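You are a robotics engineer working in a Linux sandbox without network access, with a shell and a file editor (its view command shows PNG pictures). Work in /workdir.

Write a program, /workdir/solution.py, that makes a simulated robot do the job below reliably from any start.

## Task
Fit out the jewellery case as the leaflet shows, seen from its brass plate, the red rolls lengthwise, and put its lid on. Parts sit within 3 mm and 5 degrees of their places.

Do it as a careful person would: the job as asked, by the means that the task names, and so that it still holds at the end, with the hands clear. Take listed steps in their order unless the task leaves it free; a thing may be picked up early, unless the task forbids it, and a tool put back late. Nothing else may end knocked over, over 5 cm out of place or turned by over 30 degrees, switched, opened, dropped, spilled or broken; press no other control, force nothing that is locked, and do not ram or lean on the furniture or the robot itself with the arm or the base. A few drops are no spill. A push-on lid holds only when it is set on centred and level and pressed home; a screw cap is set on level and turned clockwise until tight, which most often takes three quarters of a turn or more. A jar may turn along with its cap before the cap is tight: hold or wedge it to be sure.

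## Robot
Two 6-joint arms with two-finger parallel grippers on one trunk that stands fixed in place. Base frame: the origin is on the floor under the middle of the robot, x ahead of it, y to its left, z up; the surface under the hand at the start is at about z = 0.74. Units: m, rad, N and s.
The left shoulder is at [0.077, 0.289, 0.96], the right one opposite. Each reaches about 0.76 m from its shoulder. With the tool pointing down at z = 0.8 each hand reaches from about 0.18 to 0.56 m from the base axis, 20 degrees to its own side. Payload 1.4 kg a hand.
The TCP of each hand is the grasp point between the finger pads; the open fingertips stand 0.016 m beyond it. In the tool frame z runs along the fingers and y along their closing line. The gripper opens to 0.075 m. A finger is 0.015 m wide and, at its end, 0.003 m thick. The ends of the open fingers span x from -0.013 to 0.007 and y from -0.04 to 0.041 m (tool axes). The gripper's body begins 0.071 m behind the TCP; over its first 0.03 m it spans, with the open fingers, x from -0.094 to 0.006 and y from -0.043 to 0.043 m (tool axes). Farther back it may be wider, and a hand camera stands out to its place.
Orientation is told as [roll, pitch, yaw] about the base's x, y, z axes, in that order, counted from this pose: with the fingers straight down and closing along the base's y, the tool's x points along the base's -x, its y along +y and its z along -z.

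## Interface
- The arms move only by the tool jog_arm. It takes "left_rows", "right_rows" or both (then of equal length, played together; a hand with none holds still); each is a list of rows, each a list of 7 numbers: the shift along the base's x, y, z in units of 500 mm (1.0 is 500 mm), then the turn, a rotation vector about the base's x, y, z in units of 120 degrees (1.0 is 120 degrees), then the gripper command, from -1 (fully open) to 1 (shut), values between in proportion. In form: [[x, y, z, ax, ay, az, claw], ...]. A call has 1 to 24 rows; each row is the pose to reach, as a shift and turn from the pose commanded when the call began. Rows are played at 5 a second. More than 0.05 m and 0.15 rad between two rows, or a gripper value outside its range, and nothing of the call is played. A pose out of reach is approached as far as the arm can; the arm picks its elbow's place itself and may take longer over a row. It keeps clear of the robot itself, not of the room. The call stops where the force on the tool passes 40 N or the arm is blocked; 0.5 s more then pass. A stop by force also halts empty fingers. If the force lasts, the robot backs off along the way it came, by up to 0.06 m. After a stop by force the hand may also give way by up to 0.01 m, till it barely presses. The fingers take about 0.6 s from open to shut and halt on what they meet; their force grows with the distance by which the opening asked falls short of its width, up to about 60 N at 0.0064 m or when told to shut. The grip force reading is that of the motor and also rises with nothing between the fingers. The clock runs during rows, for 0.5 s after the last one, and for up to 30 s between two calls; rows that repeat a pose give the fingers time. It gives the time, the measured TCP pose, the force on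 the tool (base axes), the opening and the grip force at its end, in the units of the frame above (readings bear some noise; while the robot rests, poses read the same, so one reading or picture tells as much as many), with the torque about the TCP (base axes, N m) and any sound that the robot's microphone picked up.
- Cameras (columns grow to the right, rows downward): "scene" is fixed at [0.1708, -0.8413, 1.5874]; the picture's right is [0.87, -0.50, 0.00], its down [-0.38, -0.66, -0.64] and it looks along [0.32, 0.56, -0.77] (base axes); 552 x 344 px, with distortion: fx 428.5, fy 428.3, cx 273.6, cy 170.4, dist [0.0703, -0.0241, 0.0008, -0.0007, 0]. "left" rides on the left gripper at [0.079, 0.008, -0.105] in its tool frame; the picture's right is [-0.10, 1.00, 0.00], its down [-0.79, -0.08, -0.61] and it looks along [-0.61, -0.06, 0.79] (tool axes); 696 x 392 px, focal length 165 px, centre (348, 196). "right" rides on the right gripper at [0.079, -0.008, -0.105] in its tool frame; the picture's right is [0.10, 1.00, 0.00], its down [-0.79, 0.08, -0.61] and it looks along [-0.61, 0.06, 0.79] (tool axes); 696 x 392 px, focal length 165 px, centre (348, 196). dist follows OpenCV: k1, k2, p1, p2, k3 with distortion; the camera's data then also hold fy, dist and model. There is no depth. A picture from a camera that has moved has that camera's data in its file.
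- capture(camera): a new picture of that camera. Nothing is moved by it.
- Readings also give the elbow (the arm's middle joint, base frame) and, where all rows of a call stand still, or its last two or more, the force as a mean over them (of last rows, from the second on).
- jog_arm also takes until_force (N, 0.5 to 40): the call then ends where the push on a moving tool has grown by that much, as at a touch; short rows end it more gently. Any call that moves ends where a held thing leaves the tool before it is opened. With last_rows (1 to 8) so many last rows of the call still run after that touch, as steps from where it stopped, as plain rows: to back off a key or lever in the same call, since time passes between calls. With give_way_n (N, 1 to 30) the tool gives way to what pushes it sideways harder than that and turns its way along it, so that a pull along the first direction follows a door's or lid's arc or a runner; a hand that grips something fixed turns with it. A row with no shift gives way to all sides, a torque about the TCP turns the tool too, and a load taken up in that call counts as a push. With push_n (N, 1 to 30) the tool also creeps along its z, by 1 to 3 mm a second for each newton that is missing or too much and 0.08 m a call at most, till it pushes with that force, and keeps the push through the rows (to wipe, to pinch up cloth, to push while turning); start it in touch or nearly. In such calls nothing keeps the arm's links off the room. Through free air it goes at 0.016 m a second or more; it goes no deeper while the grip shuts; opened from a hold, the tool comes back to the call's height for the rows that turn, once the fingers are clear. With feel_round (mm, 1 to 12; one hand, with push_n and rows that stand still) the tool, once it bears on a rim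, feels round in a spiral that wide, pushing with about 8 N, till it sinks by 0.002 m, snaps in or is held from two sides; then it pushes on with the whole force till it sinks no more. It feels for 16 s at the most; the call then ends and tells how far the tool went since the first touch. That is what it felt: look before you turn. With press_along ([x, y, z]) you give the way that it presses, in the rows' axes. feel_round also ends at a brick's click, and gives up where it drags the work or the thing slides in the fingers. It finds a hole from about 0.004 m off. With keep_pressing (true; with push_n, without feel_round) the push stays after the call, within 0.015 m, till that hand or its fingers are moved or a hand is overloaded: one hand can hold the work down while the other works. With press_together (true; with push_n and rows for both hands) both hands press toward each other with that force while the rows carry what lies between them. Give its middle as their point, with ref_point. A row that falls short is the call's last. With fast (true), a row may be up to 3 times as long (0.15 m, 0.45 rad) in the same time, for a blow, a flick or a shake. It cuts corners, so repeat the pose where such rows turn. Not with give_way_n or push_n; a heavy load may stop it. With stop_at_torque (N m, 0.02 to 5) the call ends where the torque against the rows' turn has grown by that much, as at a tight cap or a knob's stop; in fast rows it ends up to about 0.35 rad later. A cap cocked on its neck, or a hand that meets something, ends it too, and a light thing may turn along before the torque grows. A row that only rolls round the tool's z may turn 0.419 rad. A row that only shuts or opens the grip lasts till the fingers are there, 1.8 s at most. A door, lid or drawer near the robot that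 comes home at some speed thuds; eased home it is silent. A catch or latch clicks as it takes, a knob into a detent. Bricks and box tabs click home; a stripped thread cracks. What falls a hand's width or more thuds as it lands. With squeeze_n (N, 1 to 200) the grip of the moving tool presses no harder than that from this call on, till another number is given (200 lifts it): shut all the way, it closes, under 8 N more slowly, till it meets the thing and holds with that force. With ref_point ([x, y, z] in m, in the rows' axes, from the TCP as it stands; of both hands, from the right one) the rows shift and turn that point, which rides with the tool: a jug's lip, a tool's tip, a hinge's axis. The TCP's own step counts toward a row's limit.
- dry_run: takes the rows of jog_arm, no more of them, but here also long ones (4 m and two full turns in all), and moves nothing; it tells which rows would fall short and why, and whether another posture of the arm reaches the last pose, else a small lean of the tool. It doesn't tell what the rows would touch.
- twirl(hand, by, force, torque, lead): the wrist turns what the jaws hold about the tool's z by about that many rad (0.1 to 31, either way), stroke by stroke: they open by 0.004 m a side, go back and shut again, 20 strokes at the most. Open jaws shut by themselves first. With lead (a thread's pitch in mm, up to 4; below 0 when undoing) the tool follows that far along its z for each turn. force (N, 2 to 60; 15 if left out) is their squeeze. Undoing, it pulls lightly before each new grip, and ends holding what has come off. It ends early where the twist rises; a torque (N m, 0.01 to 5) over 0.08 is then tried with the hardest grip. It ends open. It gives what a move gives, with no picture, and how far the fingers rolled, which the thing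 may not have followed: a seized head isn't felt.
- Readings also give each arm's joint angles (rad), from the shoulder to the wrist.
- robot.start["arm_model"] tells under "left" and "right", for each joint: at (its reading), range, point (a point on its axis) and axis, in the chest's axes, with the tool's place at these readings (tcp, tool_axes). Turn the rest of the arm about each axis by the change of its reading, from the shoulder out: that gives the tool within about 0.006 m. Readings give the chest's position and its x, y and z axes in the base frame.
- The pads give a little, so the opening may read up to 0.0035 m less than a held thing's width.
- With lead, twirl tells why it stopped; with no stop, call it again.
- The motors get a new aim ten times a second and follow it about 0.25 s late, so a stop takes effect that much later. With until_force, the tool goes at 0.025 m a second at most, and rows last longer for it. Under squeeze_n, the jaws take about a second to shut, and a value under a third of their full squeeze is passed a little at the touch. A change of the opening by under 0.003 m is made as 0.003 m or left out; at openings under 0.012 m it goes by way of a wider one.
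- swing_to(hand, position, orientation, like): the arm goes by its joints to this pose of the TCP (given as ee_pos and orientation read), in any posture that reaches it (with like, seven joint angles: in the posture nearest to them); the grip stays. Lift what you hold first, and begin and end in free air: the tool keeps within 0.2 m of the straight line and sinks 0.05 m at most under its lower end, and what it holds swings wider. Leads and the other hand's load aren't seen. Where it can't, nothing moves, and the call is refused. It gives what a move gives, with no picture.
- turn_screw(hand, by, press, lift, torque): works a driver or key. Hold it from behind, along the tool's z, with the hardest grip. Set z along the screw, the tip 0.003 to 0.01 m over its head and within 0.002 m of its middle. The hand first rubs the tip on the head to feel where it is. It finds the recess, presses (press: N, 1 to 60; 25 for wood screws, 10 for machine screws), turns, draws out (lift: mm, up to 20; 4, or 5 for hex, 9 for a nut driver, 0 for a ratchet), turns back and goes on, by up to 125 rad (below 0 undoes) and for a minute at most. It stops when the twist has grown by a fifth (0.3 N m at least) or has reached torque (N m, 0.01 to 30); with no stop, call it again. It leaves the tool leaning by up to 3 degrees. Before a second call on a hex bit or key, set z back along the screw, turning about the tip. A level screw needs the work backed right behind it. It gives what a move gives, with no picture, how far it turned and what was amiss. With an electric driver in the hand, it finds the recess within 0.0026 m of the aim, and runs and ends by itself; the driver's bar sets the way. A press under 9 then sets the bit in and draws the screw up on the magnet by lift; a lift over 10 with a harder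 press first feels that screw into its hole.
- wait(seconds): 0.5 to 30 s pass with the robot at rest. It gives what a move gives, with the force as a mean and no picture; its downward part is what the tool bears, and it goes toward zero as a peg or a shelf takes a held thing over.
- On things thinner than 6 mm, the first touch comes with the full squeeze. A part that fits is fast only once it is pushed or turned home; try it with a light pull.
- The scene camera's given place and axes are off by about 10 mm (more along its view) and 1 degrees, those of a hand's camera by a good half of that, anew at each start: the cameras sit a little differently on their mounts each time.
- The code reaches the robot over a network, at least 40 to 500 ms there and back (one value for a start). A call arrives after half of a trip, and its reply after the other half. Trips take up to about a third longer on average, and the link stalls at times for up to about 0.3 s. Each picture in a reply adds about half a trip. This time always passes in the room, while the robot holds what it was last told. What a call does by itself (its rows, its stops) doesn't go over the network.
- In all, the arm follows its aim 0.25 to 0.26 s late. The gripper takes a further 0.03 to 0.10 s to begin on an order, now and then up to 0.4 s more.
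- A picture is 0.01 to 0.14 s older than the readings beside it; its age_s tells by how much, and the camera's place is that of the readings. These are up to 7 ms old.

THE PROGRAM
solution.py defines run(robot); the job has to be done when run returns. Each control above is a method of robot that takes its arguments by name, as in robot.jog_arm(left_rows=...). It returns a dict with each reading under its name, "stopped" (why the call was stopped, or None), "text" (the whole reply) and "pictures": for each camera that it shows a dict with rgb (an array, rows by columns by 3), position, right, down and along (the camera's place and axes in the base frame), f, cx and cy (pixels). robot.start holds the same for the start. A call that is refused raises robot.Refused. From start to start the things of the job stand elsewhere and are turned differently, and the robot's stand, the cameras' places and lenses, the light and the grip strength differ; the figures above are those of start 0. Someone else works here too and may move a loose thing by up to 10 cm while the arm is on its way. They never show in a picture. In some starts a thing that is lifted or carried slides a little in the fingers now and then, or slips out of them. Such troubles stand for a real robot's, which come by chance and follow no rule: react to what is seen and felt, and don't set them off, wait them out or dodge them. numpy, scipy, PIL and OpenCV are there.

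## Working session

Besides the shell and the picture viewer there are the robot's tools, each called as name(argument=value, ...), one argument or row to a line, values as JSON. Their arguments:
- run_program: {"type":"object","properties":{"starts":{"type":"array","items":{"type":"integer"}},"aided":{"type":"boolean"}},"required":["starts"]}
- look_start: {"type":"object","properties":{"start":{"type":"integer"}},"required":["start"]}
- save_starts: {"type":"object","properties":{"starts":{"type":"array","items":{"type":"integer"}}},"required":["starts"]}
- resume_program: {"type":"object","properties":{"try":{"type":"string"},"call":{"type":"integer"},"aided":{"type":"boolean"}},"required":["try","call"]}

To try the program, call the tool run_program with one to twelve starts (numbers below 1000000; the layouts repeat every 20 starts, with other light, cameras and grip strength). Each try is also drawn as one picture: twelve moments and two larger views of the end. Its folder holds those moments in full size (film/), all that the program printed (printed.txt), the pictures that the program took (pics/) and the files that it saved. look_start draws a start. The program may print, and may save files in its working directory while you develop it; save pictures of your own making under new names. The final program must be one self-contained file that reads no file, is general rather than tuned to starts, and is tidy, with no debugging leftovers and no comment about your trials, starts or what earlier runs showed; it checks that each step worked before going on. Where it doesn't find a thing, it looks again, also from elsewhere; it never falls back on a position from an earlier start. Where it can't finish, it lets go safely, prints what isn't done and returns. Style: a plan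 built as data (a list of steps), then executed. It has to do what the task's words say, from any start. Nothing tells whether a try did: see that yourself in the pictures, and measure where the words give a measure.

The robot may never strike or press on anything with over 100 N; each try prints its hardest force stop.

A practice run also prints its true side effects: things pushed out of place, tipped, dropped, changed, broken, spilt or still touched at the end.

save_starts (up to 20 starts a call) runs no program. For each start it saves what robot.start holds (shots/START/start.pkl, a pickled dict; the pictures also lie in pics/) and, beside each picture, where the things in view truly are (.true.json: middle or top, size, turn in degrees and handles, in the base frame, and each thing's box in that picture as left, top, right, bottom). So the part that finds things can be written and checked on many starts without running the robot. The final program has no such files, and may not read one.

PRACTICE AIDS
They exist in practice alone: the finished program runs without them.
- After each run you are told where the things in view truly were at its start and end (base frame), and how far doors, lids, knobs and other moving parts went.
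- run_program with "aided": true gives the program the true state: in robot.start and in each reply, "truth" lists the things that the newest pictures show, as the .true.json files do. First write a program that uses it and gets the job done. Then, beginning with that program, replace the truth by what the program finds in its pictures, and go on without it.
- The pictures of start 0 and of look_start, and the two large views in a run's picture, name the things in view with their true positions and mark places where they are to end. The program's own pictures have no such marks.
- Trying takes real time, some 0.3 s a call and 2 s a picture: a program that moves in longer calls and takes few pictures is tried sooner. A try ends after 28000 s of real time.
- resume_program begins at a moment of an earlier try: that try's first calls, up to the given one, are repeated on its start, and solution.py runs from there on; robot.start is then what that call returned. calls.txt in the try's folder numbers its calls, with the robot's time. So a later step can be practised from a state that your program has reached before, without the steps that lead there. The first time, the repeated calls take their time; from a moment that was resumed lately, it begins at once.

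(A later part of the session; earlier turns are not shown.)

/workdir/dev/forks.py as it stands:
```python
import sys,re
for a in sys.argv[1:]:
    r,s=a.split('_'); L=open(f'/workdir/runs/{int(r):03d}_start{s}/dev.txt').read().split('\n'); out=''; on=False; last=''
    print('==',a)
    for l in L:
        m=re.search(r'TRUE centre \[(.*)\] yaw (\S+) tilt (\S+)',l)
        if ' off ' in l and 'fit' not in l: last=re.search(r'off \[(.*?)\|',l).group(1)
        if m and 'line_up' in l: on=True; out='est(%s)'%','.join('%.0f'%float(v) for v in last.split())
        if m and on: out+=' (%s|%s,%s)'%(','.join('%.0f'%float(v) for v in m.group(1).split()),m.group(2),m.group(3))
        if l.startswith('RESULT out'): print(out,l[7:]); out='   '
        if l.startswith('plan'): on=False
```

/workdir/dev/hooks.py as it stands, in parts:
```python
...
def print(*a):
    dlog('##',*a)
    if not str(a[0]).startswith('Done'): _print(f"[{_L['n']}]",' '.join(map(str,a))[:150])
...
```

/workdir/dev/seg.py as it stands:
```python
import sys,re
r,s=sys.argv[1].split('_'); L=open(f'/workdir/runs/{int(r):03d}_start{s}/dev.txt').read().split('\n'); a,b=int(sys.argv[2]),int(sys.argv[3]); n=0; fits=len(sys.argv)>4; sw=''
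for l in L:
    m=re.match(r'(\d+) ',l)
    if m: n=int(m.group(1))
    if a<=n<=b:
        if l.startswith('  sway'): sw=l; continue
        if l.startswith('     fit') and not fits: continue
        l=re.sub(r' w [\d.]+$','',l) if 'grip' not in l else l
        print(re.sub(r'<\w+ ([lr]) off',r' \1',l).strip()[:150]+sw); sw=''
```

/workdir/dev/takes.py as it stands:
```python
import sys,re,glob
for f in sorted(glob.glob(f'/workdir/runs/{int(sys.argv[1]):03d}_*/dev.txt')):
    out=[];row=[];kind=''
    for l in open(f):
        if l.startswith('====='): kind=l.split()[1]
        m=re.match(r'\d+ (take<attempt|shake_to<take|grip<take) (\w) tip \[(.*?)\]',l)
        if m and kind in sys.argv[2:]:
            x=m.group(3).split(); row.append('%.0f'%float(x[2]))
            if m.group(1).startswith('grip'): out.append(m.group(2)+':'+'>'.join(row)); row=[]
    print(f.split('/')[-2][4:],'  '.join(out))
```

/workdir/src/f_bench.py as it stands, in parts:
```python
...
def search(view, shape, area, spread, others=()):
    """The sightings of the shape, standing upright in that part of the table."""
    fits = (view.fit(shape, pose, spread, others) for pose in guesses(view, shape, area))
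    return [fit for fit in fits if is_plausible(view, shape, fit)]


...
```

run_program(
  starts=[0,1,2,5,6,7,10,12,13,15,16,17],
  aided=true,
)

```text
start 0: the program ran to its end; ended at 1049 s after 426 calls; force stops 0; side effects: none; picture: runs/016_start0/film.png
truly, at the start (base frame, m): walnut jewellery case middle [0.523, -0.246, 0.755], turned 67.0 degrees; long divider middle [0.543, -0.001, 0.757], turned -75.0 degrees; short divider middle [0.466, -0.022, 0.757], turned -75.0 degrees; short divider middle [0.505, -0.012, 0.757], turned -75.0 degrees; red ring pad middle [0.332, 0.049, 0.757], turned 151.0 degrees; red ring pad middle [0.314, -0.506, 0.757], turned -25.0 degrees; green brooch cushion middle [0.431, 0.165, 0.757], turned 15.0 degrees; blue stud pad middle [0.335, -0.262, 0.757], turned -90.0 degrees; blue stud pad middle [0.318, -0.071, 0.757], turned -97.0 degrees; glazed case lid middle [0.59, -0.501, 0.764], turned -92.0 degrees; divider rack middle [0.505, -0.012, 0.746], turned -75.0 degrees
truly, at the end (base frame, m): walnut jewellery case middle [0.524, -0.245, 0.755], turned 67.0 degrees; long divider middle [0.523, -0.245, 0.759], turned 67.0 degrees; short divider middle [0.512, -0.272, 0.759], turned 157.0 degrees; short divider middle [0.535, -0.218, 0.759], turned 157.0 degrees; red ring pad middle [0.332, 0.049, 0.757], turned 151.0 degrees; red ring pad middle [0.314, -0.506, 0.757], turned -25.0 degrees; green brooch cushion middle [0.431, 0.165, 0.757], turned 15.0 degrees; blue stud pad middle [0.335, -0.262, 0.757], turned -90.0 degrees; blue stud pad middle [0.318, -0.071, 0.757], turned -97.0 degrees; glazed case lid middle [0.59, -0.501, 0.764], turned -92.0 degrees; green reel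 middle [0.37, 0.65, 0.75], turned -80.0 degrees; yellow carton middle [0.48, 0.63, 0.751], turned -95.0 degrees; pink postal box right front ear middle [0.303, 0.782, 0.741], turned to -0.0 degrees (shut 90.0, open 0.0); pink postal box right side middle [0.393, 0.782, 0.741], turned to 0.0 degrees (shut 90.0, open 0.0); pink postal box right back ear middle [0.481, 0.782, 0.741], turned to 0.0 degrees (shut 90.0, open 0.0); pink postal box wall top middle [0.28, 0.9, 0.741], turned to -0.0 degrees (shut 90.0, open 0.0)
truly, parts that move: pink postal box right front ear turns from 90 (shut) to 0 (open) degrees: -0 at the start, -0 to -0 on the way, -0 at the end; pink postal box right side turns from 90 (shut) to 0 (open) degrees: 0 at the start, 0 to 0 on the way, 0 at the end; pink postal box right back ear turns from 90 (shut) to 0 (open) degrees: 0 at the start, 0 to 0 on the way, 0 at the end; pink postal box front wall turns from 90 (shut) to 0 (open) degrees: -0 at the start, -0 to -0 on the way, -0 at the end; pink postal box inner wall turns from 90 (shut) to 0 (open) degrees: 0 at the start, 0 to 0 on the way, 0 at the end; pink postal box wall top turns from 90 (shut) to 0 (open) degrees: -0 at the start, -0 to -0 on the way, -0 at the end
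[87] Trying again: the long divider stands 30 mm too high
[123] Trying again: the long divider is not seen at its place
[195] Trying again: the long divider stands 17 mm too high
[228] Trying again: the long divider is not seen at its place
[391] Trying again: the short divider stands 17 mm too high

start 1: the program ran to its end; ended at 449 s after 168 calls; force stops 0; side effects: none; picture: runs/016_start1/film.png
truly, at the start (base frame, m): walnut jewellery case middle [0.509, -0.125, 0.755], turned 106.0 degrees; long divider middle [0.579, 0.097, 0.757], turned -99.0 degrees; short divider middle [0.5, 0.109, 0.757], turned -99.0 degrees; short divider middle [0.539, 0.103, 0.757], turned -99.0 degrees; red ring pad middle [0.347, 0.03, 0.757], turned -27.0 degrees; red ring pad middle [0.317, -0.378, 0.757], turned 60.0 degrees; green brooch cushion middle [0.328, -0.062, 0.757], turned -150.0 degrees; blue stud pad middle [0.371, -0.493, 0.757], turned 69.0 degrees; blue stud pad middle [0.374, -0.281, 0.757], turned -180.0 degrees; glazed case lid middle [0.537, -0.415, 0.764], turned -80.0 degrees; green reel middle [0.37, 0.7, 0.75], turned -80.0 degrees; yellow carton middle [0.48, 0.68, 0.751], turned -95.0 degrees
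truly, at the end (base frame, m): walnut jewellery case middle [0.511, -0.124, 0.755], turned 106.0 degrees; long divider middle [0.511, -0.124, 0.759], turned -74.0 degrees; short divider middle [0.519, -0.153, 0.759], turned -164.0 degrees; short divider middle [0.503, -0.096, 0.759], turned -164.0 degrees; red ring pad middle [0.347, 0.03, 0.757], turned -27.0 degrees; red ring pad middle [0.317, -0.378, 0.757], turned 60.0 degrees; green brooch cushion middle [0.328, -0.062, 0.757], turned -150.0 degrees; blue stud pad middle [0.371, -0.493, 0.757], turned 69.0 degrees; blue stud pad middle [0.374, -0.281, 0.757], turned -180.0 degrees; glazed case lid middle [0.537, -0.415, 0.764], turned -80.0 degrees; green reel middle [0.37, 0.7, 0.75], turned -80.0 degrees; yellow carton middle [0.48, 0.68, 0.751], turned -95.0 degrees; pink postal box right front ear middle [0.303, 0.832, 0.741], turned to -0.0 degrees (shut 90.0, open 0.0); pink postal box right side middle [0.393, 0.832, 0.741], turned to 0.0 degrees (shut 90.0, open 0.0)
truly, parts that move: pink postal box right front ear turns from 90 (shut) to 0 (open) degrees: -0 at the start, -0 to -0 on the way, -0 at the end; pink postal box right side turns from 90 (shut) to 0 (open) degrees: 0 at the start, 0 to 0 on the way, 0 at the end; pink postal box right back ear turns from 90 (shut) to 0 (open) degrees: 0 at the start, 0 to 0 on the way, 0 at the end
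[87] Trying again: the fingers shut to 17 mm on the short divider

start 2: the program ran to its end; ended at 427 s after 168 calls; force stops 0; side effects: none; picture: runs/016_start2/film.png
truly, at the start (base frame, m): walnut jewellery case middle [0.527, -0.156, 0.755], turned 84.0 degrees; long divider middle [0.558, 0.059, 0.757], turned -89.0 degrees; short divider middle [0.478, 0.058, 0.757], turned -89.0 degrees; short divider middle [0.518, 0.058, 0.757], turned -89.0 degrees; red ring pad middle [0.639, 0.178, 0.757], turned -148.0 degrees; red ring pad middle [0.298, -0.124, 0.757], turned -146.0 degrees; green brooch cushion middle [0.386, 0.052, 0.757], turned -121.0 degrees; blue stud pad middle [0.354, -0.301, 0.757], turned 127.0 degrees; blue stud pad middle [0.472, 0.233, 0.757], turned 127.0 degrees; glazed case lid middle [0.583, -0.509, 0.764], turned 107.0 degrees; divider rack middle [0.518, 0.058, 0.746], turned -89.0 degrees; leaflet middle [0.734, -0.099, 0.873], turned -86.0 degrees
truly, at the end (base frame, m): walnut jewellery case middle [0.527, -0.154, 0.755], turned 84.0 degrees; long divider middle [0.526, -0.154, 0.759], turned -96.0 degrees; short divider middle [0.524, -0.183, 0.759], turned 174.0 degrees; short divider middle [0.53, -0.124, 0.759], turned 174.0 degrees; red ring pad middle [0.639, 0.178, 0.757], turned -148.0 degrees; red ring pad middle [0.298, -0.124, 0.757], turned -146.0 degrees; green brooch cushion middle [0.371, 0.059, 0.757], turned -124.0 degrees; blue stud pad middle [0.354, -0.301, 0.757], turned 127.0 degrees; blue stud pad middle [0.472, 0.233, 0.757], turned 127.0 degrees; glazed case lid middle [0.583, -0.509, 0.764], turned 107.0 degrees; green reel middle [0.37, 0.7, 0.75],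 turned -80.0 degrees; yellow carton middle [0.48, 0.68, 0.751], turned -95.0 degrees; pink postal box right front ear middle [0.303, 0.832, 0.741], turned to -0.0 degrees (shut 90.0, open 0.0); pink postal box right side middle [0.393, 0.832, 0.741], turned to 0.0 degrees (shut 90.0, open 0.0); pink postal box right back ear middle [0.481, 0.832, 0.741], turned to 0.0 degrees (shut 90.0, open 0.0)
truly, parts that move: pink postal box right front ear turns from 90 (shut) to 0 (open) degrees: -0 at the start, -0 to -0 on the way, -0 at the end; pink postal box right side turns from 90 (shut) to 0 (open) degrees: 0 at the start, 0 to 0 on the way, 0 at the end; pink postal box right back ear turns from 90 (shut) to 0 (open) degrees: 0 at the start, 0 to 0 on the way, 0 at the end

start 5: the program ran to its end; ended at 431 s after 174 calls; force stops 0; side effects: none; picture: runs/016_start5/film.png
truly, at the start (base frame, m): walnut jewellery case middle [0.445, -0.123, 0.755], turned -1.0 degrees; long divider middle [0.527, 0.148, 0.757], turned -90.0 degrees; short divider middle [0.447, 0.148, 0.757], turned -90.0 degrees; short divider middle [0.487, 0.148, 0.757], turned -90.0 degrees; red ring pad middle [0.265, -0.021, 0.757], turned -156.0 degrees; red ring pad middle [0.261, -0.195, 0.757], turned -153.0 degrees; green brooch cushion middle [0.328, 0.215, 0.757], turned 178.0 degrees; blue stud pad middle [0.304, -0.312, 0.757], turned -124.0 degrees; blue stud pad middle [0.358, 0.076, 0.757], turned 6.0 degrees; glazed case lid middle [0.567, -0.36, 0.764], turned 107.0 degrees; divider rack middle [0.487, 0.148, 0.746], turned -90.0 degrees
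truly, at the end (base frame, m): walnut jewellery case middle [0.448, -0.123, 0.755], turned -2.0 degrees; long divider middle [0.448, -0.122, 0.759], turned -2.0 degrees; short divider middle [0.418, -0.122, 0.759], turned -92.0 degrees; short divider middle [0.478, -0.123, 0.759], turned -92.0 degrees; red ring pad middle [0.265, -0.021, 0.757], turned -156.0 degrees; red ring pad middle [0.261, -0.195, 0.757], turned -153.0 degrees; green brooch cushion middle [0.328, 0.215, 0.757], turned 178.0 degrees; blue stud pad middle [0.304, -0.312, 0.757], turned -124.0 degrees; blue stud pad middle [0.358, 0.076, 0.757], turned 6.0 degrees; glazed case lid middle [0.567, -0.36, 0.764], turned 107.0 degrees
[99] Trying again: the short divider stands 17 mm too high

start 6: the program ran to its end; ended at 408 s after 159 calls; force stops 0; side effects: none; picture: runs/016_start6/film.png
truly, at the start (base frame, m): walnut jewellery case middle [0.523, -0.14, 0.755], turned 151.0 degrees; long divider middle [0.553, 0.134, 0.757], turned -84.0 degrees; short divider middle [0.474, 0.126, 0.757], turned -84.0 degrees; short divider middle [0.514, 0.13, 0.757], turned -84.0 degrees; red ring pad middle [0.346, 0.136, 0.757], turned -154.0 degrees; red ring pad middle [0.384, -0.305, 0.757], turned 60.0 degrees; green brooch cushion middle [0.389, 0.023, 0.757], turned -92.0 degrees; blue stud pad middle [0.339, -0.194, 0.757], turned -16.0 degrees; blue stud pad middle [0.347, -0.073, 0.757], turned 44.0 degrees; glazed case lid middle [0.498, -0.492, 0.764], turned 165.0 degrees; divider rack middle [0.514, 0.13, 0.746], turned -84.0 degrees; leaflet middle [0.768, -0.131, 0.873], turned -91.0 degrees
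truly, at the end (base frame, m): walnut jewellery case middle [0.526, -0.143, 0.755], turned 152.0 degrees; long divider middle [0.525, -0.143, 0.759], turned -28.0 degrees; short divider middle [0.551, -0.157, 0.759], turned -119.0 degrees; short divider middle [0.499, -0.13, 0.759], turned 62.0 degrees; red ring pad middle [0.346, 0.136, 0.757], turned -154.0 degrees; red ring pad middle [0.384, -0.305, 0.757], turned 60.0 degrees; green brooch cushion middle [0.389, 0.023, 0.757], turned -92.0 degrees; blue stud pad middle [0.339, -0.194, 0.757], turned -16.0 degrees; blue stud pad middle [0.347, -0.073, 0.757], turned 44.0 degrees; glazed case lid middle [0.498, -0.492, 0.764], turned 165.0 degrees; pink postal box right front ear middle [0.303, 0.832, 0.741], turned to -0.0 degrees (shut 90.0, open 0.0); pink postal box right side middle [0.393, 0.832, 0.741], turned to 0.0 degrees (shut 90.0, open 0.0)
truly, parts that move: pink postal box right front ear turns from 90 (shut) to 0 (open) degrees: -0 at the start, -0 to -0 on the way, -0 at the end; pink postal box right side turns from 90 (shut) to 0 (open) degrees: 0 at the start, 0 to 0 on the way, 0 at the end

start 7: the program ran to its end; ended at 509 s after 194 calls; force stops 0; side effects: none; picture: runs/016_start7/film.png
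truly, at the start (base frame, m): walnut jewellery case middle [0.515, -0.164, 0.755], turned -14.0 degrees; long divider middle [0.564, 0.104, 0.757], turned -72.0 degrees; short divider middle [0.488, 0.079, 0.757], turned -72.0 degrees; short divider middle [0.526, 0.092, 0.757], turned -72.0 degrees; red ring pad middle [0.68, 0.111, 0.757], turned 113.0 degrees; red ring pad middle [0.395, -0.431, 0.757], turned 63.0 degrees; green brooch cushion middle [0.397, 0.047, 0.757], turned 122.0 degrees; blue stud pad middle [0.342, -0.225, 0.757], turned 141.0 degrees; blue stud pad middle [0.315, 0.133, 0.757], turned 159.0 degrees; glazed case lid middle [0.632, -0.572, 0.764], turned 74.0 degrees; divider rack middle [0.526, 0.092, 0.746], turned -72.0 degrees
truly, at the end (base frame, m): walnut jewellery case middle [0.519, -0.165, 0.755], turned -14.0 degrees; long divider middle [0.519, -0.164, 0.759], turned -14.0 degrees; short divider middle [0.491, -0.157, 0.759], turned -104.0 degrees; short divider middle [0.547, -0.172, 0.759], turned -104.0 degrees; red ring pad middle [0.68, 0.111, 0.757], turned 113.0 degrees; red ring pad middle [0.395, -0.431, 0.757], turned 63.0 degrees; green brooch cushion middle [0.397, 0.047, 0.757], turned 122.0 degrees; blue stud pad middle [0.342, -0.225, 0.757], turned 141.0 degrees; blue stud pad middle [0.315, 0.133, 0.757], turned 159.0 degrees; glazed case lid middle [0.632, -0.572, 0.764], turned 74.0 degrees; green reel middle [0.37, 0.65, 0.75], turned -80.0 degrees; yellow carton middle [0.48, 0.63, 0.751], turned -95.0 degrees; pink postal box right front ear middle [0.303, 0.782, 0.741], turned to -0.0 degrees (shut 90.0, open 0.0); pink postal box right side middle [0.393, 0.782, 0.741], turned to 0.0 degrees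 (shut 90.0, open 0.0); pink postal box right back ear middle [0.481, 0.782, 0.741], turned to 0.0 degrees (shut 90.0, open 0.0); pink postal box inner wall middle [0.256, 0.9, 0.741], turned to 0.0 degrees (shut 90.0, open 0.0)
truly, parts that move: pink postal box right front ear turns from 90 (shut) to 0 (open) degrees: -0 at the start, -0 to -0 on the way, -0 at the end; pink postal box right side turns from 90 (shut) to 0 (open) degrees: 0 at the start, 0 to 0 on the way, 0 at the end; pink postal box right back ear turns from 90 (shut) to 0 (open) degrees: 0 at the start, 0 to 0 on the way, 0 at the end; pink postal box inner wall turns from 90 (shut) to 0 (open) degrees: 0 at the start, 0 to 0 on the way, 0 at the end; pink postal box wall top turns from 90 (shut) to 0 (open) degrees: -0 at the start, -0 to -0 on the way, -0 at the end; pink postal box front wall turns from 90 (shut) to 0 (open) degrees: -0 at the start, -0 to -0 on the way, -0 at the end

start 10: the program ran to its end; ended at 440 s after 180 calls; force stops 0; side effects: none; picture: runs/016_start10/film.png
truly, at the start (base frame, m): walnut jewellery case middle [0.509, -0.303, 0.755], turned -98.0 degrees; long divider middle [0.587, 0.018, 0.757], turned -93.0 degrees; short divider middle [0.507, 0.022, 0.757], turned -93.0 degrees; short divider middle [0.547, 0.02, 0.757], turned -93.0 degrees; red ring pad middle [0.55, -0.133, 0.757], turned 171.0 degrees; red ring pad middle [0.36, -0.135, 0.757], turned -163.0 degrees; green brooch cushion middle [0.309, -0.017, 0.757], turned 101.0 degrees; blue stud pad middle [0.359, -0.34, 0.757], turned 5.0 degrees; blue stud pad middle [0.383, -0.477, 0.757], turned -123.0 degrees; glazed case lid middle [0.532, -0.656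, 0.764], turned -90.0 degrees; green reel middle [0.37, 0.6, 0.75], turned -80.0 degrees; yellow carton middle [0.48, 0.58, 0.751], turned -95.0 degrees; pink postal box right front ear middle [0.303, 0.732, 0.741], turned to -0.0 degrees (shut 90.0, open 0.0); pink postal box right side middle [0.393, 0.732, 0.741], turned to 0.0 degrees (shut 90.0, open 0.0)
truly, at the end (base frame, m): walnut jewellery case middle [0.511, -0.299, 0.755], turned -98.0 degrees; long divider middle [0.512, -0.299, 0.759], turned -98.0 degrees; short divider middle [0.516, -0.27, 0.759], turned 172.0 degrees; short divider middle [0.508, -0.328, 0.759], turned 172.0 degrees; red ring pad middle [0.55, -0.133, 0.757], turned 171.0 degrees; red ring pad middle [0.36, -0.135, 0.757], turned -163.0 degrees; green brooch cushion middle [0.309, -0.017, 0.757], turned 101.0 degrees; blue stud pad middle [0.359, -0.34, 0.757], turned 5.0 degrees; blue stud pad middle [0.383, -0.477, 0.757], turned -123.0 degrees; glazed case lid middle [0.532, -0.656, 0.764], turned -90.0 degrees; yellow carton middle [0.48, 0.58, 0.751], turned -95.0 degrees; pink postal box right side middle [0.393, 0.732, 0.741], turned to 0.0 degrees (shut 90.0, open 0.0); pink postal box right back ear middle [0.481, 0.732, 0.741], turned to 0.0 degrees (shut 90.0, open 0.0); pink postal box middle [0.393, 0.85, 0.741], turned -90.0 degrees; pink postal box right lid wing middle [0.567, 0.742, 0.741], turned to 0.0 degrees (shut 90.0, open 0.0)
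truly, parts that move: pink postal box right front ear turns from 90 (shut) to 0 (open) degrees: -0 at the start, -0 to -0 on the way, -0 at the end; pink postal box right side turns from 90 (shut) to 0 (open) degrees: 0 at the start, 0 to 0 on the way, 0 at the end; pink postal box right back ear turns from 90 (shut) to 0 (open) degrees: 0 at the start, 0 to 0 on the way, 0 at the end; pink postal box right lid wing turns from 90 (shut) to 0 (open) degrees: 0 at the start, 0 to 0 on the way, 0 at the end
[111] Trying again: the short divider stands 16 mm too high

start 12: the program ran to its end; ended at 467 s after 168 calls; force stops 0; side effects: none; picture: runs/016_start12/film.png
truly, at the start (base frame, m): walnut jewellery case middle [0.496, -0.229, 0.755], turned -174.0 degrees; long divider middle [0.569, -0.001, 0.757], turned -80.0 degrees; short divider middle [0.491, -0.015, 0.757], turned -80.0 degrees; short divider middle [0.53, -0.008, 0.757], turned -80.0 degrees; red ring pad middle [0.375, -0.014, 0.757], turned 144.0 degrees; red ring pad middle [0.325, -0.283, 0.757], turned 99.0 degrees; green brooch cushion middle [0.408, 0.136, 0.757], turned 55.0 degrees; blue stud pad middle [0.426, -0.533, 0.757], turned -108.0 degrees; blue stud pad middle [0.339, -0.43, 0.757], turned 64.0 degrees; glazed case lid middle [0.534, -0.403, 0.764], turned -178.0 degrees; green reel middle [0.37, 0.6, 0.75], turned -80.0 degrees; yellow carton middle [0.48, 0.58, 0.751], turned -95.0 degrees; divider rack middle [0.53, -0.008, 0.746], turned -80.0 degrees; pink postal box right front ear middle [0.303, 0.732, 0.741], turned to -0.0 degrees (shut 90.0, open 0.0); pink postal box right side middle [0.393, 0.732, 0.741], turned to 0.0 degrees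 (shut 90.0, open 0.0); pink postal box right back ear middle [0.481, 0.732, 0.741], turned to 0.0 degrees (shut 90.0, open 0.0)
truly, at the end (base frame, m): walnut jewellery case middle [0.496, -0.229, 0.755], turned -174.0 degrees; long divider middle [0.497, -0.23, 0.759], turned -174.0 degrees; short divider middle [0.526, -0.227, 0.759], turned -84.0 degrees; short divider middle [0.468, -0.234, 0.759], turned -84.0 degrees; red ring pad middle [0.375, -0.014, 0.757], turned 144.0 degrees; red ring pad middle [0.325, -0.283, 0.757], turned 99.0 degrees; green brooch cushion middle [0.408, 0.136, 0.757], turned 55.0 degrees; blue stud pad middle [0.426, -0.533, 0.757], turned -108.0 degrees; blue stud pad middle [0.339, -0.43, 0.757], turned 64.0 degrees; glazed case lid middle [0.534, -0.403, 0.764], turned -178.0 degrees; green reel middle [0.37, 0.6, 0.75], turned -80.0 degrees; pink postal box right front ear middle [0.303, 0.732, 0.741], turned to -0.0 degrees (shut 90.0, open 0.0); yellow carton middle [0.48, 0.58, 0.751], turned -95.0 degrees; pink postal box right side middle [0.393, 0.732, 0.741], turned to 0.0 degrees (shut 90.0, open 0.0); pink postal box right back ear middle [0.481, 0.732, 0.741], turned to 0.0 degrees (shut 90.0, open 0.0); pink postal box inner wall middle [0.256, 0.85, 0.741], turned to 0.0 degrees (shut 90.0, open 0.0)
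truly, parts that move: pink postal box right front ear turns from 90 (shut) to 0 (open) degrees: -0 at the start, -0 to -0 on the way, -0 at the end; pink postal box right side turns from 90 (shut) to 0 (open) degrees: 0 at the start, 0 to 0 on the way, 0 at the end; pink postal box right back ear turns from 90 (shut) to 0 (open) degrees: 0 at the start, 0 to 0 on the way, 0 at the end; pink postal box inner wall turns from 90 (shut) to 0 (open) degrees: 0 at the start, 0 to 0 on the way, 0 at the end; pink postal box wall top turns from 90 (shut) to 0 (open) degrees: -0 at the start, -0 to -0 on the way, -0 at the end; pink postal box front wall turns from 90 (shut) to 0 (open) degrees: -0 at the start, -0 to -0 on the way, -0 at the end
[124] Trying again: the fingers shut to 17 mm on the short divider

start 13: the program ran to its end; ended at 417 s after 153 calls; force stops 0; side effects: none; picture: runs/016_start13/film.png
truly, at the start (base frame, m): walnut jewellery case middle [0.524, -0.09, 0.755], turned -74.0 degrees; long divider middle [0.594, 0.257, 0.757], turned -54.0 degrees; short divider middle [0.529, 0.21, 0.757], turned -54.0 degrees; short divider middle [0.561, 0.234, 0.757], turned -54.0 degrees; red ring pad middle [0.369, -0.053, 0.757], turned 156.0 degrees; red ring pad middle [0.356, -0.213, 0.757], turned -27.0 degrees; green brooch cushion middle [0.355, 0.252, 0.757], turned -122.0 degrees; blue stud pad middle [0.41, -0.353, 0.757], turned 45.0 degrees; blue stud pad middle [0.407, 0.127, 0.757], turned 160.0 degrees; glazed case lid middle [0.629, -0.401, 0.764], turned 70.0 degrees; divider rack middle [0.561, 0.234, 0.746], turned -54.0 degrees
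truly, at the end (base frame, m): walnut jewellery case middle [0.526, -0.09, 0.755], turned -74.0 degrees; long divider middle [0.526, -0.09, 0.759], turned -75.0 degrees; short divider middle [0.518, -0.062, 0.759], turned 16.0 degrees; short divider middle [0.534, -0.119, 0.759], turned 15.0 degrees; red ring pad middle [0.369, -0.053, 0.757], turned 156.0 degrees; red ring pad middle [0.356, -0.213, 0.757], turned -27.0 degrees; green brooch cushion middle [0.355, 0.252, 0.757], turned -122.0 degrees; blue stud pad middle [0.41, -0.353, 0.757], turned 45.0 degrees; blue stud pad middle [0.407, 0.127, 0.757], turned 160.0 degrees; glazed case lid middle [0.629, -0.401, 0.764], turned 70.0 degrees

start 15: the program ran to its end; ended at 438 s after 165 calls; force stops 0; side effects: none; picture: runs/016_start15/film.png
truly, at the start (base frame, m): walnut jewellery case middle [0.526, -0.191, 0.755], turned 2.0 degrees; long divider middle [0.616, 0.076, 0.757], turned -112.0 degrees; short divider middle [0.542, 0.106, 0.757], turned -112.0 degrees; short divider middle [0.579, 0.091, 0.757], turned -112.0 degrees; red ring pad middle [0.435, 0.003, 0.757], turned 35.0 degrees; red ring pad middle [0.342, -0.206, 0.757], turned 100.0 degrees; green brooch cushion middle [0.348, 0.218, 0.757], turned -74.0 degrees; blue stud pad middle [0.382, -0.433, 0.757], turned -178.0 degrees; blue stud pad middle [0.338, -0.073, 0.757], turned 12.0 degrees; glazed case lid middle [0.516, -0.411, 0.764], turned -91.0 degrees; divider rack middle [0.579, 0.091, 0.746], turned -112.0 degrees
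truly, at the end (base frame, m): walnut jewellery case middle [0.532, -0.191, 0.755], turned 2.0 degrees; long divider middle [0.532, -0.19, 0.759], turned -178.0 degrees; short divider middle [0.502, -0.191, 0.759], turned -88.0 degrees; short divider middle [0.562, -0.19, 0.759], turned -88.0 degrees; red ring pad middle [0.435, 0.003, 0.757], turned 35.0 degrees; red ring pad middle [0.342, -0.206, 0.757], turned 100.0 degrees; green brooch cushion middle [0.348, 0.218, 0.757], turned -74.0 degrees; blue stud pad middle [0.382, -0.433, 0.757], turned -178.0 degrees; blue stud pad middle [0.338, -0.073, 0.757], turned 12.0 degrees; glazed case lid middle [0.516, -0.411, 0.764], turned -91.0 degrees; green reel middle [0.37, 0.75, 0.75], turned -80.0 degrees; yellow carton middle [0.48, 0.73, 0.751], turned -95.0 degrees; pink postal box right side middle [0.393, 0.882, 0.741], turned to 0.0 degrees (shut 90.0, open 0.0)
truly, parts that move: pink postal box right front ear turns from 90 (shut) to 0 (open) degrees: -0 at the start, -0 to -0 on the way, -0 at the end; pink postal box right side turns from 90 (shut) to 0 (open) degrees: 0 at the start, 0 to 0 on the way, 0 at the end
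[128] Trying again: the short divider stands 17 mm too high

start 16: the program ran to its end; ended at 516 s after 190 calls; force stops 0; side effects: none; picture: runs/016_start16/film.png
truly, at the start (base frame, m): walnut jewellery case middle [0.454, -0.2, 0.755], turned 172.0 degrees; long divider middle [0.593, 0.139, 0.757], turned -72.0 degrees; short divider middle [0.516, 0.115, 0.757], turned -72.0 degrees; short divider middle [0.554, 0.127, 0.757], turned -72.0 degrees; red ring pad middle [0.327, -0.009, 0.757], turned 65.0 degrees; red ring pad middle [0.307, -0.347, 0.757], turned 80.0 degrees; green brooch cushion middle [0.365, 0.165, 0.757], turned 153.0 degrees; blue stud pad middle [0.433, -0.362, 0.757], turned 28.0 degrees; blue stud pad middle [0.621, -0.127, 0.757], turned 61.0 degrees; glazed case lid middle [0.408, -0.509, 0.764], turned 6.0 degrees; green reel middle [0.37, 0.7, 0.75], turned -80.0 degrees; yellow carton middle [0.48, 0.68, 0.751], turned -95.0 degrees
truly, at the end (base frame, m): walnut jewellery case middle [0.457, -0.201, 0.755], turned 171.0 degrees; long divider middle [0.457, -0.202, 0.759], turned 172.0 degrees; short divider middle [0.486, -0.206, 0.759], turned -99.0 degrees; short divider middle [0.427, -0.198, 0.759], turned -99.0 degrees; red ring pad middle [0.327, -0.009, 0.757], turned 65.0 degrees; red ring pad middle [0.307, -0.347, 0.757], turned 80.0 degrees; green brooch cushion middle [0.428, 0.141, 0.757], turned 157.0 degrees; blue stud pad middle [0.433, -0.362, 0.757], turned 28.0 degrees; blue stud pad middle [0.621, -0.127, 0.757], turned 61.0 degrees; glazed case lid middle [0.408, -0.509, 0.764], turned 6.0 degrees; green reel middle [0.37, 0.7, 0.75], turned -80.0 degrees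; yellow carton middle [0.48, 0.68, 0.751], turned -95.0 degrees; pink postal box right front ear middle [0.303, 0.832, 0.741], turned to -0.0 degrees (shut 90.0, open 0.0); pink postal box right side middle [0.393, 0.832, 0.741], turned to 0.0 degrees (shut 90.0, open 0.0)
truly, parts that move: pink postal box right front ear turns from 90 (shut) to 0 (open) degrees: -0 at the start, -0 to -0 on the way, -0 at the end; pink postal box right side turns from 90 (shut) to 0 (open) degrees: 0 at the start, 0 to 0 on the way, 0 at the end; pink postal box right back ear turns from 90 (shut) to 0 (open) degrees: 0 at the start, 0 to 0 on the way, 0 at the end

start 17: the program ran to its end; ended at 840 s after 324 calls; force stops 0; side effects: none; picture: runs/016_start17/film.png
truly, at the start (base frame, m): walnut jewellery case middle [0.522, -0.141, 0.755], turned -36.0 degrees; long divider middle [0.54, 0.124, 0.757], turned -72.0 degrees; short divider middle [0.464, 0.1, 0.757], turned -72.0 degrees; short divider middle [0.502, 0.112, 0.757], turned -72.0 degrees; red ring pad middle [0.325, 0.088, 0.757], turned -14.0 degrees; red ring pad middle [0.481, -0.374, 0.757], turned 114.0 degrees; green brooch cushion middle [0.674, 0.171, 0.757], turned 148.0 degrees; blue stud pad middle [0.345, -0.371, 0.757], turned -72.0 degrees; blue stud pad middle [0.317, -0.086, 0.757], turned -153.0 degrees; glazed case lid middle [0.679, -0.467, 0.764], turned -6.0 degrees; divider rack middle [0.502, 0.112, 0.746], turned -72.0 degrees
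truly, at the end (base frame, m): walnut jewellery case middle [0.525, -0.14, 0.755], turned -36.0 degrees; long divider middle [0.525, -0.14, 0.759], turned -37.0 degrees; short divider middle [0.501, -0.122, 0.759], turned -126.0 degrees; short divider middle [0.549, -0.158, 0.759], turned -126.0 degrees; red ring pad middle [0.325, 0.088, 0.757], turned -14.0 degrees; red ring pad middle [0.481, -0.374, 0.757], turned 114.0 degrees; green brooch cushion middle [0.674, 0.171, 0.757], turned 148.0 degrees; blue stud pad middle [0.345, -0.371, 0.757], turned -72.0 degrees; blue stud pad middle [0.317, -0.086, 0.757], turned -153.0 degrees; glazed case lid middle [0.679, -0.467, 0.764], turned -6.0 degrees
truly, parts that move: pink postal box right front ear turns from 90 (shut) to 0 (open) degrees: -0 at the start, -0 to -0 on the way, -0 at the end; pink postal box right side turns from 90 (shut) to 0 (open) degrees: 0 at the start, 0 to 0 on the way, 0 at the end; pink postal box right back ear turns from 90 (shut) to 0 (open) degrees: 0 at the start, 0 to 0 on the way, 0 at the end
[65] Trying again: the long divider stands 17 mm too high
[101] Trying again: the long divider stands 16 mm too high
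[135] Trying again: the long divider stands 31 mm too high
[168] Trying again: the long divider stands 16 mm too high
[202] Trying again: the long divider stands 31 mm too high
```

```bash
cd /workdir; python dev/forks.py 16_0 16_17 16_5 16_10 16_15 16_2 16_6 16_7 16_16| sed 's/out //'; python dev/takes.py 16 long short
```

```text
== 16_0
est(0,4,37) (-0,3,38|-1,2) (5,1,13|-1,8) (4,3,13|-1,8) (6,2,14|-1,8) (6,2,14|-1,8) False
est(-0,5,36) (-0,3,37|0,2) (7,3,9|-3,5) (5,1,9|-1,5) (5,2,9|-1,5) (5,2,9|-1,5) False
est(-2,6,40) (-1,5,41|0,2) (2,-0,9|0,5) (0,-1,1|0,0) (-0,0,1|0,0) (-0,0,1|0,0) True
est(-2,-2,36) (-3,-2,37|0,2) (2,-1,13|0,4) (-0,-1,1|0,0) (1,0,1|0,0) (1,0,1|0,0) True
est(-1,-3,38) (-2,-2,38|0,2) (-0,0,25|0,5) (-6,-0,13|0,4) (-3,-1,13|-1,4) (-3,-1,13|-1,4) False
est(-3,-4,40) (-3,-4,39|0,2) (-0,0,1|0,0) (0,0,1|0,1) (0,0,1|0,0) (0,0,1|0,0) True
== 16_17
est(1,-2,33) (2,-1,33|0,1) (2,0,9|0,5) (11,-0,9|0,6) (9,0,9|0,5) (9,0,9|0,5) False
est(1,6,39) (-1,5,39|0,2) (-5,2,9|1,5) (-5,2,9|1,5) (-5,2,9|1,5) (-5,2,9|1,5) False
est(3,7,41) (3,7,40|0,2) (0,3,25|0,4) (4,4,13|0,8) (4,4,13|0,8) (4,4,13|0,8) False
est(2,5,38) (6,6,32|0,2) (5,1,14|0,13) (10,1,14|0,8) (4,1,9|-1,5) (4,1,9|-1,5) False
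est(1,5,37) (0,5,38|0,3) (-3,4,21|2,3) (-0,4,13|1,8) (-0,2,13|1,8) (-0,2,13|1,8) False
est(2,5,38) (1,5,35|1,2) (1,1,1|0,0) (0,1,1|0,0) (-1,1,1|0,0) (-1,1,1|0,0) True
est(-1,4,36) (1,4,38|0,2) (-0,0,1|0,0) (-1,-0,1|0,0) (-2,-0,1|0,0) (-2,-0,1|0,0) True
est(-4,3,39) (-3,4,40|0,2) (0,0,13|0,4) (0,0,1|0,0) (0,0,1|0,1) (0,0,1|0,0) True
== 16_5
est(-1,-1,30) (-2,-0,31|-1,1) (-6,-1,9|-2,5) (0,0,1|0,0) (-0,1,1|0,0) (-0,1,1|0,0) True
est(1,3,36) (-0,4,36|-1,1) (-8,0,13|-1,4) (-4,-0,13|0,4) (-4,1,13|0,4) (-4,1,13|0,4) False
est(-3,5,39) (-2,5,39|0,2) (0,-0,13|0,4) (-0,1,1|0,0) (0,-0,1|0,0) (0,-0,1|0,0) True
est(2,8,48) (2,7,48|0,2) (-1,0,1|0,0) (-0,0,1|0,1) (-1,0,1|0,0) (-1,0,1|0,0) True
== 16_10
est(2,6,36) (-1,5,38|0,2) (-0,1,1|0,0) (-1,1,1|0,0) (-0,-0,1|0,0) (-0,-0,1|0,0) True
est(-3,-2,38) (-3,-2,39|1,2) (3,-0,13|1,4) (3,-0,13|1,4) (4,1,13|0,4) (4,1,13|0,4) False
est(-3,-1,37) (-3,-0,40|1,3) (2,1,13|0,4) (0,0,1|0,0) (0,0,1|0,0) (0,0,1|0,0) True
est(-6,-1,42) (-5,-0,43|0,3) (-0,1,1|0,0) (-1,-0,1|0,0) (-1,-0,1|0,0) (-1,-0,1|0,0) True
== 16_15
est(-3,-1,36) (-0,-2,37|0,2) (5,-1,9|0,5) (-1,-1,1|0,0) (-0,-1,1|0,0) (-0,-1,1|0,0) True
est(2,5,36) (1,5,36|0,2) (1,1,13|0,4) (-0,1,1|0,0) (-0,1,1|0,0) (-0,1,1|0,0) True
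est(2,8,41) (1,6,42|0,2) (1,3,25|2,2) (-3,0,13|0,4) (-3,0,13|0,4) (-3,0,13|0,4) False
est(1,5,34) (-2,5,34|1,2) (0,0,1|0,0) (-1,-1,1|0,0) (0,0,1|0,0) (0,0,1|0,0) True
== 16_2
est(-0,4,33) (-0,3,34|0,2) (0,0,1|0,1) (-1,-0,1|0,0) (0,0,1|0,0) (0,0,1|0,0) True
est(-3,-2,38) (-2,-3,37|0,2) (1,-0,1|0,0) (-0,-0,1|0,0) (-0,-0,1|0,0) (-0,-0,1|0,0) True
est(-4,-3,42) (-5,-3,42|0,3) (0,0,1|0,0) (-1,0,1|0,0) (0,-0,1|0,0) (0,-0,1|0,0) True
== 16_6
est(2,-1,35) (3,1,35|0,2) (0,0,1|0,0) (0,-1,1|0,0) (-1,-0,1|0,0) (-1,-0,1|0,0) True
est(-1,4,35) (2,4,34|0,2) (-0,-0,25|0,6) (-6,1,24|1,8) (0,0,1|0,0) (0,0,1|0,0) True
est(2,-4,39) (2,-4,41|1,2) (-4,-1,13|0,4) (-1,-2,1|0,0) (-1,0,1|0,0) (-1,0,1|0,0) True
== 16_7
est(3,3,34) (1,3,36|0,1) (-3,1,9|-1,5) (-0,1,1|0,0) (-1,-0,1|0,0) (-1,-0,1|0,0) True
est(-3,5,38) (-2,5,39|1,2) (-0,0,1|0,0) (-2,1,1|0,0) (-0,0,1|0,1) (-0,0,1|0,0) True
est(-1,5,37) (-3,5,35|1,2) (-1,0,1|0,0) (-0,0,1|0,0) (0,-1,1|0,0) (0,-1,1|0,0) True
== 16_16
est(-5,-3,38) (-5,-2,39|0,2) (0,0,1|0,0) (-0,1,1|0,0) (-0,1,1|0,0) (-0,1,1|0,0) True
est(-1,6,37) (0,5,37|0,2) (2,-0,13|0,4) (1,1,1|0,0) (1,-0,1|0,0) (1,-0,1|0,0) True
est(-1,5,34) (-0,4,34|0,2) (0,0,1|0,0) (-0,0,1|0,0) (2,-0,1|0,0) (2,-0,1|0,0) True
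start0 l:27>26>18>12>12  r:31>32>13>13>13  r:34>35>10>12>12  r:14>12>5>-10>-10  r:32>32>16>16>16  r:39>39>15>15  r:14>14>-2>-2>-2  r:35>36>11>11>11  r:34>34>15>15  l:39>39>16>16  r:33>33>12>13>13  r:39>40>12>13>13
start1 r:30>33>12>14>14  r:34>34>12>12>12  r:48>49>8>9>9  r:30>30>15>16>16  r:42>42>20>19>20
start10 r:32>34>17>19  r:34>33>15>13>13  r:38>38>15>16  r:38>38>14>14>14  r:42>43>19>18>18
start12 l:31>31>15>16>16  r:33>32>13>12>13  r:35>35>13>14  r:40>47>9>8>8  r:29>27>21>12>12
start13 l:32>33>13>14>14  l:34>35>16>14>14  l:35>35>12>12  r:32>32>14>14
start15 r:29>32>15>16>16  r:44>45>15>16  r:40>41>17>18  r:36>37>14>14>14
start16 l:35>36>15>15  r:34>36>10>10  l:34>34>16>16  r:35>37>14>15  l:47>47>12>12  r:41>43>6>13>12
start17 l:31>31>14>14>13  r:34>34>13>14>14  r:36>37>15>15  r:38>38>14>14  r:36>36>14>14>15  r:38>38>14>14  r:39>40>15>16>16  l:36>37>13>13  r:36>36>13>13
start2 l:34>34>12>12>12  r:32>32>14>12>12  r:37>37>15>15  r:38>38>14>14>14
start5 l:34>35>14>14>14  l:36>36>15>15>15  r:34>36>10>11>11  l:34>35>17>13>14
start6 l:37>38>14>14  r:33>30>17>16>16  l:37>37>16>16  r:36>36>14>15>15
start7 l:33>33>11>11>12  r:31>31>9>10>9  l:36>36>13>14  r:34>34>12>12  l:38>38>14>14  r:36>36>13>14>14
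```

```bash
cd /workdir; cat > dev/drops.py <<'E'
import sys,re
for a in sys.argv[1:]:
    r,s=a.split('_'); L=open(f'/workdir/runs/{int(r):03d}_start{s}/dev.txt').read().split('\n'); out=''; on=False; last=''
    print('==',a)
    for l in L:
        m=re.search(r'TRUE centre \[(.*)\] yaw (\S+) tilt (\S+)',l)
        if l.startswith('plan'): on=False; lean=re.search(r'lean \[(.*?)\]',l).group(1).split()[-1]
        if ' off ' in l and 'fit' not in l:
            last=','.join('%.0f'%float(v) for v in re.search(r'off \[(.*?)\|',l).group(1).split()).replace('-0','0')
            if on and l.split()[1][:4] in('lowe','sway','pres'): out+=' '+l.split()[1][0]+last
        if m and 'line_up' in l: on=True; out='L'+lean+' e'+last
        if m and on and 'is_home' not in l: out+=' (%s|%s)'%(','.join('%.0f'%float(v) for v in m.group(1).split()).replace('-0','0'),m.group(2))
        if l.startswith('RESULT') and 'out' not in l: print(out); out='   '
E
python dev/drops.py 16_0 16_17 16_5 16_10 16_15 16_6
```

```text
== 16_0
L-10. e0,4,37 (0,3,38|-1) l3,-1,25 s0,3,10 (5,1,13|-1) p-3,4,11 s0,3,10 (4,3,13|-1) p4,4,10 s0,3,10 (6,2,14|-1)
L-17. e-2,4,37 (-10,2,32|-1) l0,2,28 s0,4,12 (-10,12,4|1) p-7,6,13 s0,2,10 (-10,12,4|1) p9,-1,9 s1,1,10 (-10,12,4|1)
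L-30. e0,5,36 (0,3,37|0) l1,1,25 s1,4,11 (7,3,9|-3) p-4,2,12 s1,4,10 (5,1,9|-1) p3,4,10 s0,4,12 (5,2,9|-1)
L-30. e-1,6,38 (-7,4,36|0) l0,2,28 l-1,1,26 s2,3,10 (-7,-11,4|0) p-4,2,12 s3,1,10 (-7,-11,4|0) p10,0,8 s1,3,11 (-7,-11,4|0)
L-17. e-2,6,40 (-1,5,41|0) l1,-1,24 s2,1,9 (2,0,9|0) p-2,1,10 s1,0,9 (0,-1,1|0) p3,0,9 s1,2,9 (0,0,1|0)
L-17. e-2,-2,36 (-3,-2,37|0) l3,1,22 s2,0,8 (2,-1,13|0) p-1,1,9 s2,0,8 (0,-1,1|0) p4,-1,8 s1,0,9 (1,0,1|0)
L-17. e-1,-3,38 (-2,-2,38|0) l1,0,25 s-1,-2,11 (0,0,25|0) p-10,-3,13 s-1,0,11 (-6,0,13|0) p2,-1,11 s-1,-2,11 (-3,-1,13|-1)
L-24. e-3,-4,40 (-3,-4,39|0) l2,0,26 l2,0,26 s1,0,10 (0,0,1|0) p0,0,11 s1,-2,10 (0,0,1|0) p4,-2,11 s-1,-1,11 (0,0,1|0)
== 16_17
L-30. e1,-2,33 (2,-1,33|0) l-2,-1,23 s3,0,16 (2,0,9|0) p12,-1,23 s2,0,14 (11,0,9|0) p0,-1,14 s0,0,14 (9,0,9|0)
L-17. e1,6,39 (-1,5,39|0) l-1,0,24 s-1,3,11 (-5,2,9|1) p1,0,11 s-2,0,10 (-5,2,9|1) p-6,2,10 s1,2,11 (-5,2,9|1)
L-17. e3,7,41 (3,7,40|0) l-1,1,26 l-1,0,24 s-1,2,11 (0,3,25|0) p7,3,13 s-1,3,11 (4,4,13|0) p-2,4,12 s1,3,12 (4,4,13|0)
L-17. e2,5,38 (6,6,32|0) l0,2,28 l-1,2,20 s-3,0,8 (5,1,14|0) p5,0,10 s0,1,9 (10,1,14|0) p-8,-2,9 s-1,2,9 (4,1,9|-1)
L-17. e1,5,37 (0,5,38|0) l-2,1,25 l-2,1,25 s1,3,13 (-3,4,21|2) p8,0,15 s0,3,12 (0,4,13|1) p-3,3,13 s0,2,12 (0,2,13|1)
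L-17. e2,5,38 (1,5,35|1) l-1,2,28 l-1,2,26 s-1,0,11 (1,1,1|0) p1,0,12 s-1,2,11 (0,1,1|0) p-4,2,11 s0,1,11 (-1,1,1|0)
L-39. e-1,4,36 (1,4,38|0) l2,0,22 s1,1,8 (0,0,1|0) p0,0,8 s0,1,8 (-1,0,1|0) p1,2,8 s1,1,8 (-2,0,1|0)
L-17. e-4,3,39 (-3,4,40|0) l3,-1,22 s1,1,11 (0,0,13|0) p-2,0,12 s1,1,11 (0,0,1|0) p2,2,11 s2,0,9 (0,0,1|0)
== 16_5
L-30. e-1,-1,30 (-2,0,31|-1) l-2,1,23 s-1,0,12 (-6,-1,9|-2) p5,0,14 s0,0,10 (0,0,1|0) p-3,-1,10 s-1,0,10 (0,1,1|0)
L-30. e1,3,36 (0,4,36|-1) l-3,-1,26 l-4,-2,24 s-2,0,10 (-8,0,13|-1) p3,-1,12 s-3,-1,8 (-4,0,13|0) p-4,0,7 s-2,0,8 (-4,1,13|0)
L-10. e-3,5,39 (-2,5,39|0) l1,-2,24 s0,2,11 (0,0,13|0) p-4,1,11 s1,2,9 (0,1,1|0) p3,2,9 s1,1,9 (0,0,1|0)
L-44. e2,8,48 (2,7,48|0) l-1,0,25 s0,1,11 (-1,0,1|0) p2,-1,14 s0,1,12 (0,0,1|0) p-2,2,12 s0,2,13 (-1,0,1|0)
== 16_10
L-10. e2,6,36 (-1,5,38|0) l1,0,23 s2,2,9 (0,1,1|0) p-1,1,10 s1,2,10 (-1,1,1|0) p5,2,10 s0,2,10 (0,0,1|0)
L-24. e-3,-2,38 (-3,-2,39|1) l3,0,22 s2,0,8 (3,0,13|1) p0,0,9 s-1,-2,9 (3,0,13|1) p0,-2,9 s0,-1,9 (4,1,13|0)
L-10. e-3,-1,37 (-3,0,40|1) l2,-1,23 s-3,-2,12 (2,1,13|0) p-8,0,13 s-2,-2,12 (0,0,1|0) p7,-2,12 s-3,-2,12 (0,0,1|0)
L-39. e-6,-1,42 (-5,0,43|0) l2,0,24 s0,-1,8 (0,1,1|0) p-1,-2,9 s-3,0,10 (-1,0,1|0) p-2,-1,10 s-2,-1,10 (-1,0,1|0)
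== 16_15
L-44. e-3,-1,36 (0,-2,37|0) l5,1,17 s2,0,5 (5,-1,9|0) p-4,0,9 s0,1,6 (-1,-1,1|0) p0,0,6 s1,0,6 (0,-1,1|0)
L-39. e2,5,36 (1,5,36|0) l2,0,24 s2,2,9 (1,1,13|0) p-2,0,10 s0,2,9 (0,1,1|0) p3,2,9 s1,3,9 (0,1,1|0)
L-44. e2,8,41 (1,6,42|0) l2,2,27 s2,4,11 (1,3,25|2) p-5,2,12 s-1,0,9 (-3,0,13|0) p1,0,9 s-1,2,9 (-3,0,13|0)
L-24. e1,5,34 (-2,5,34|1) l0,1,24 s1,1,9 (0,0,1|0) p-1,2,13 s2,3,12 (-1,-1,1|0) p5,3,14 s1,2,12 (0,0,1|0)
== 16_6
L-30. e2,-1,35 (3,1,35|0) l-4,1,18 s-1,0,9 (0,0,1|0) p2,1,13 s2,-2,10 (0,-1,1|0) p0,-3,12 s1,0,11 (-1,0,1|0)
L-35. e-1,4,35 (2,4,34|0) l0,1,27 l-3,2,26 s1,0,10 (0,0,25|0) p-6,2,15 s1,2,8 (-6,1,24|1) p6,0,7 s0,2,9 (0,0,1|0)
L-24. e2,-4,39 (2,-4,41|1) l-2,0,22 s-2,0,9 (-4,-1,13|0) p3,0,11 s-1,0,10 (-1,-2,1|0) p-3,-1,10 s0,-1,10 (-1,0,1|0)
```

```bash
cd /workdir; python dev/seg.py 16_0 123 165 | cut -c1-125
```

```text
123 look is_home<attempt TRUE centre [-9.5 12.2  3.7] yaw 1 tilt 90
settle case [538.8 -220.9 739.0 | 0.1 0.1 68.7] None
## Trying again: the long divider is not seen at its place
124 relax<let_go r tip [  9.6 -79.3  85.6] F [ 0  0 -1]
125 grip<let_go r tip [  9.6 -79.3  85.6] F [-1  0  0] w 30.5
126 rise<let_go r tip [  8.6 -78.8 144.6] F [1 0 0]
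128 look_from<find_again r tip [ -6.1  -1.9 144.8] F [1 0 1]
129 look look_from<find_again TRUE centre [-9.5 12.2  3.7] yaw 1 tilt 90
130 look_from<find_again r tip [  0.3  -4.2 138.6] F [2 0 1]
131 look look_from<find_again TRUE centre [-9.5 12.2  3.7] yaw 1 tilt 90
132 look_from<find_again r tip [  4.3   0.7 141. ] F [1 0 1]
133 look look_from<find_again TRUE centre [-9.5 12.2  3.7] yaw 1 tilt 90
settle lying long divider [553.8 -216.2 761.0 | 8.4 3.6 -110.0] None
plan right cost 3.3 lean [0. 0.] head 180 part [553.8 -216.2 761.0 | 8.4 3.6 -110.0] spot [323.6 10.0 876.0 | 40.9 -7.2 -19.1
134 approach<attempt r tip [-5.4 -2.9 45.1] F [-4  0 -1]
135 look approach<attempt TRUE centre [-9.5 12.2 13.2] yaw 1 tilt 90
settle lying long divider [555.0 -214.9 761.0 | 8.4 3.6 -109.7] None
136 take<attempt r tip [ 0.3 -3.5 14.1] F [ 2  0 -1]
137 shake_to<take r tip [ 1.2 -3.1 11.7] F [0 0 0]
138 take<attempt r tip [ 0.4 -1.5  5.3] F [0 0 0]
139 take<attempt r tip [  5.1  -5.  -10.3] F [2 1 0]
140 grip<take r tip [  6.   -5.2 -10.3] F [-3  0  1] w 23.5
141 take r [-13.5 9.5 72.8 | 0.6 8.0 1.1] h 85.3 60.3 F [ 4  1 -1]
142 carry r [-135.7 -282.4 129.8 | 31.8 32.1 86.2] h 137.7 121.9 F [-1  0  2]
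143 hand_over<attempt l [393.5 52.4 933.9 | -47.7 8.9 -19.3] F [-3  1  0]
144 hand_over<attempt l [369.6 -4.6 880.8 | -48.0 9.1 -19.4] F [0 1 0]
145 grip<hand_over l [368.0 -6.2 883.7 | -49.0 9.8 -19.0] F [-1  0  0] w 4.1
146 grip<hand_over r [329.0 2.3 879.0 | -10.8 -55.5 149.8] F [0 1 1] w 60.5
147 hand_over<attempt r [308.2 -45.6 939.5 | -10.5 -55.8 149.8] F [-1 -2  2]
149 park<carry r [237.8 -519.0 954.1 | 0.2 1.3 -33.7] F [ 0  1 -2]
150 carry l [-177.2 -218.9 32.1 | -0.5 -0.0 21.8] h 32.2 32.0 F [-3  2 -1]
151 set_down l [-177.8 -216.9 6.2 | 0.2 0.0 21.4] h 6.2 6.2 F [-1  2  0]
152 shake_to l [-176.8 -212.9 6.7 | 0.9 -0.4 21.5] h 5.8 7.6 F [-3  4  0]
153 lower l [-177.6 -213.9 3.4 | 0.9 0.7 21.2] h 4.2 2.6 F [-3  1  4]
154 lower l [-177.6 -214.3 2.4 | 0.9 0.8 21.1] h 3.4 1.4 F [-3  4  7]
155 relax l [-177.4 -213.6 4.2 | 1.1 0.9 21.0] h 5.3 3.1 F [-2  0  2]
156 grip l [-177.2 -213.4 4.5 | 1.1 0.9 21.0] h 5.6 3.5 F [-1  1  0] w 7.9
157 relax l [-177.1 -213.4 4.5 | 1.1 0.9 21.0] h 5.6 3.5 F [-1  2  0]
158 grip l [-177.1 -213.3 4.7 | 1.1 0.9 21.0] h 5.7 3.6 F [-1  1  1] w 45.1
159 rise<let_go l tip [46.9  1.3 69.1] F [-2  2 -2]
plan right cost 1.0 lean [  0. -30.] head 180 part [404.2 21.8 740.0 | -0.0 -0.0 -90.2] spot False
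160 park<approach l [241.9 524.2 959.0 | 0.7 -0.9 33.9] F [-2 -1  0]
161 approach<attempt r tip [16.5 -3.9 63.3] F [-2 -1  0]
162 look approach<attempt TRUE centre [-178.  -210.3   -6.3] yaw 20 tilt 0
settle long divider [404.2 24.9 739.3 | 0.6 0.5 -90.6] None
163 take<attempt r tip [14.7 -3.5 31.7] F [1 1 0]
164 shake_to<take r tip [14.1 -1.8 32.2] F [-1  0  0]
165 take<attempt r tip [13.6 -1.3 16. ] F [-1 -1 -1]
```

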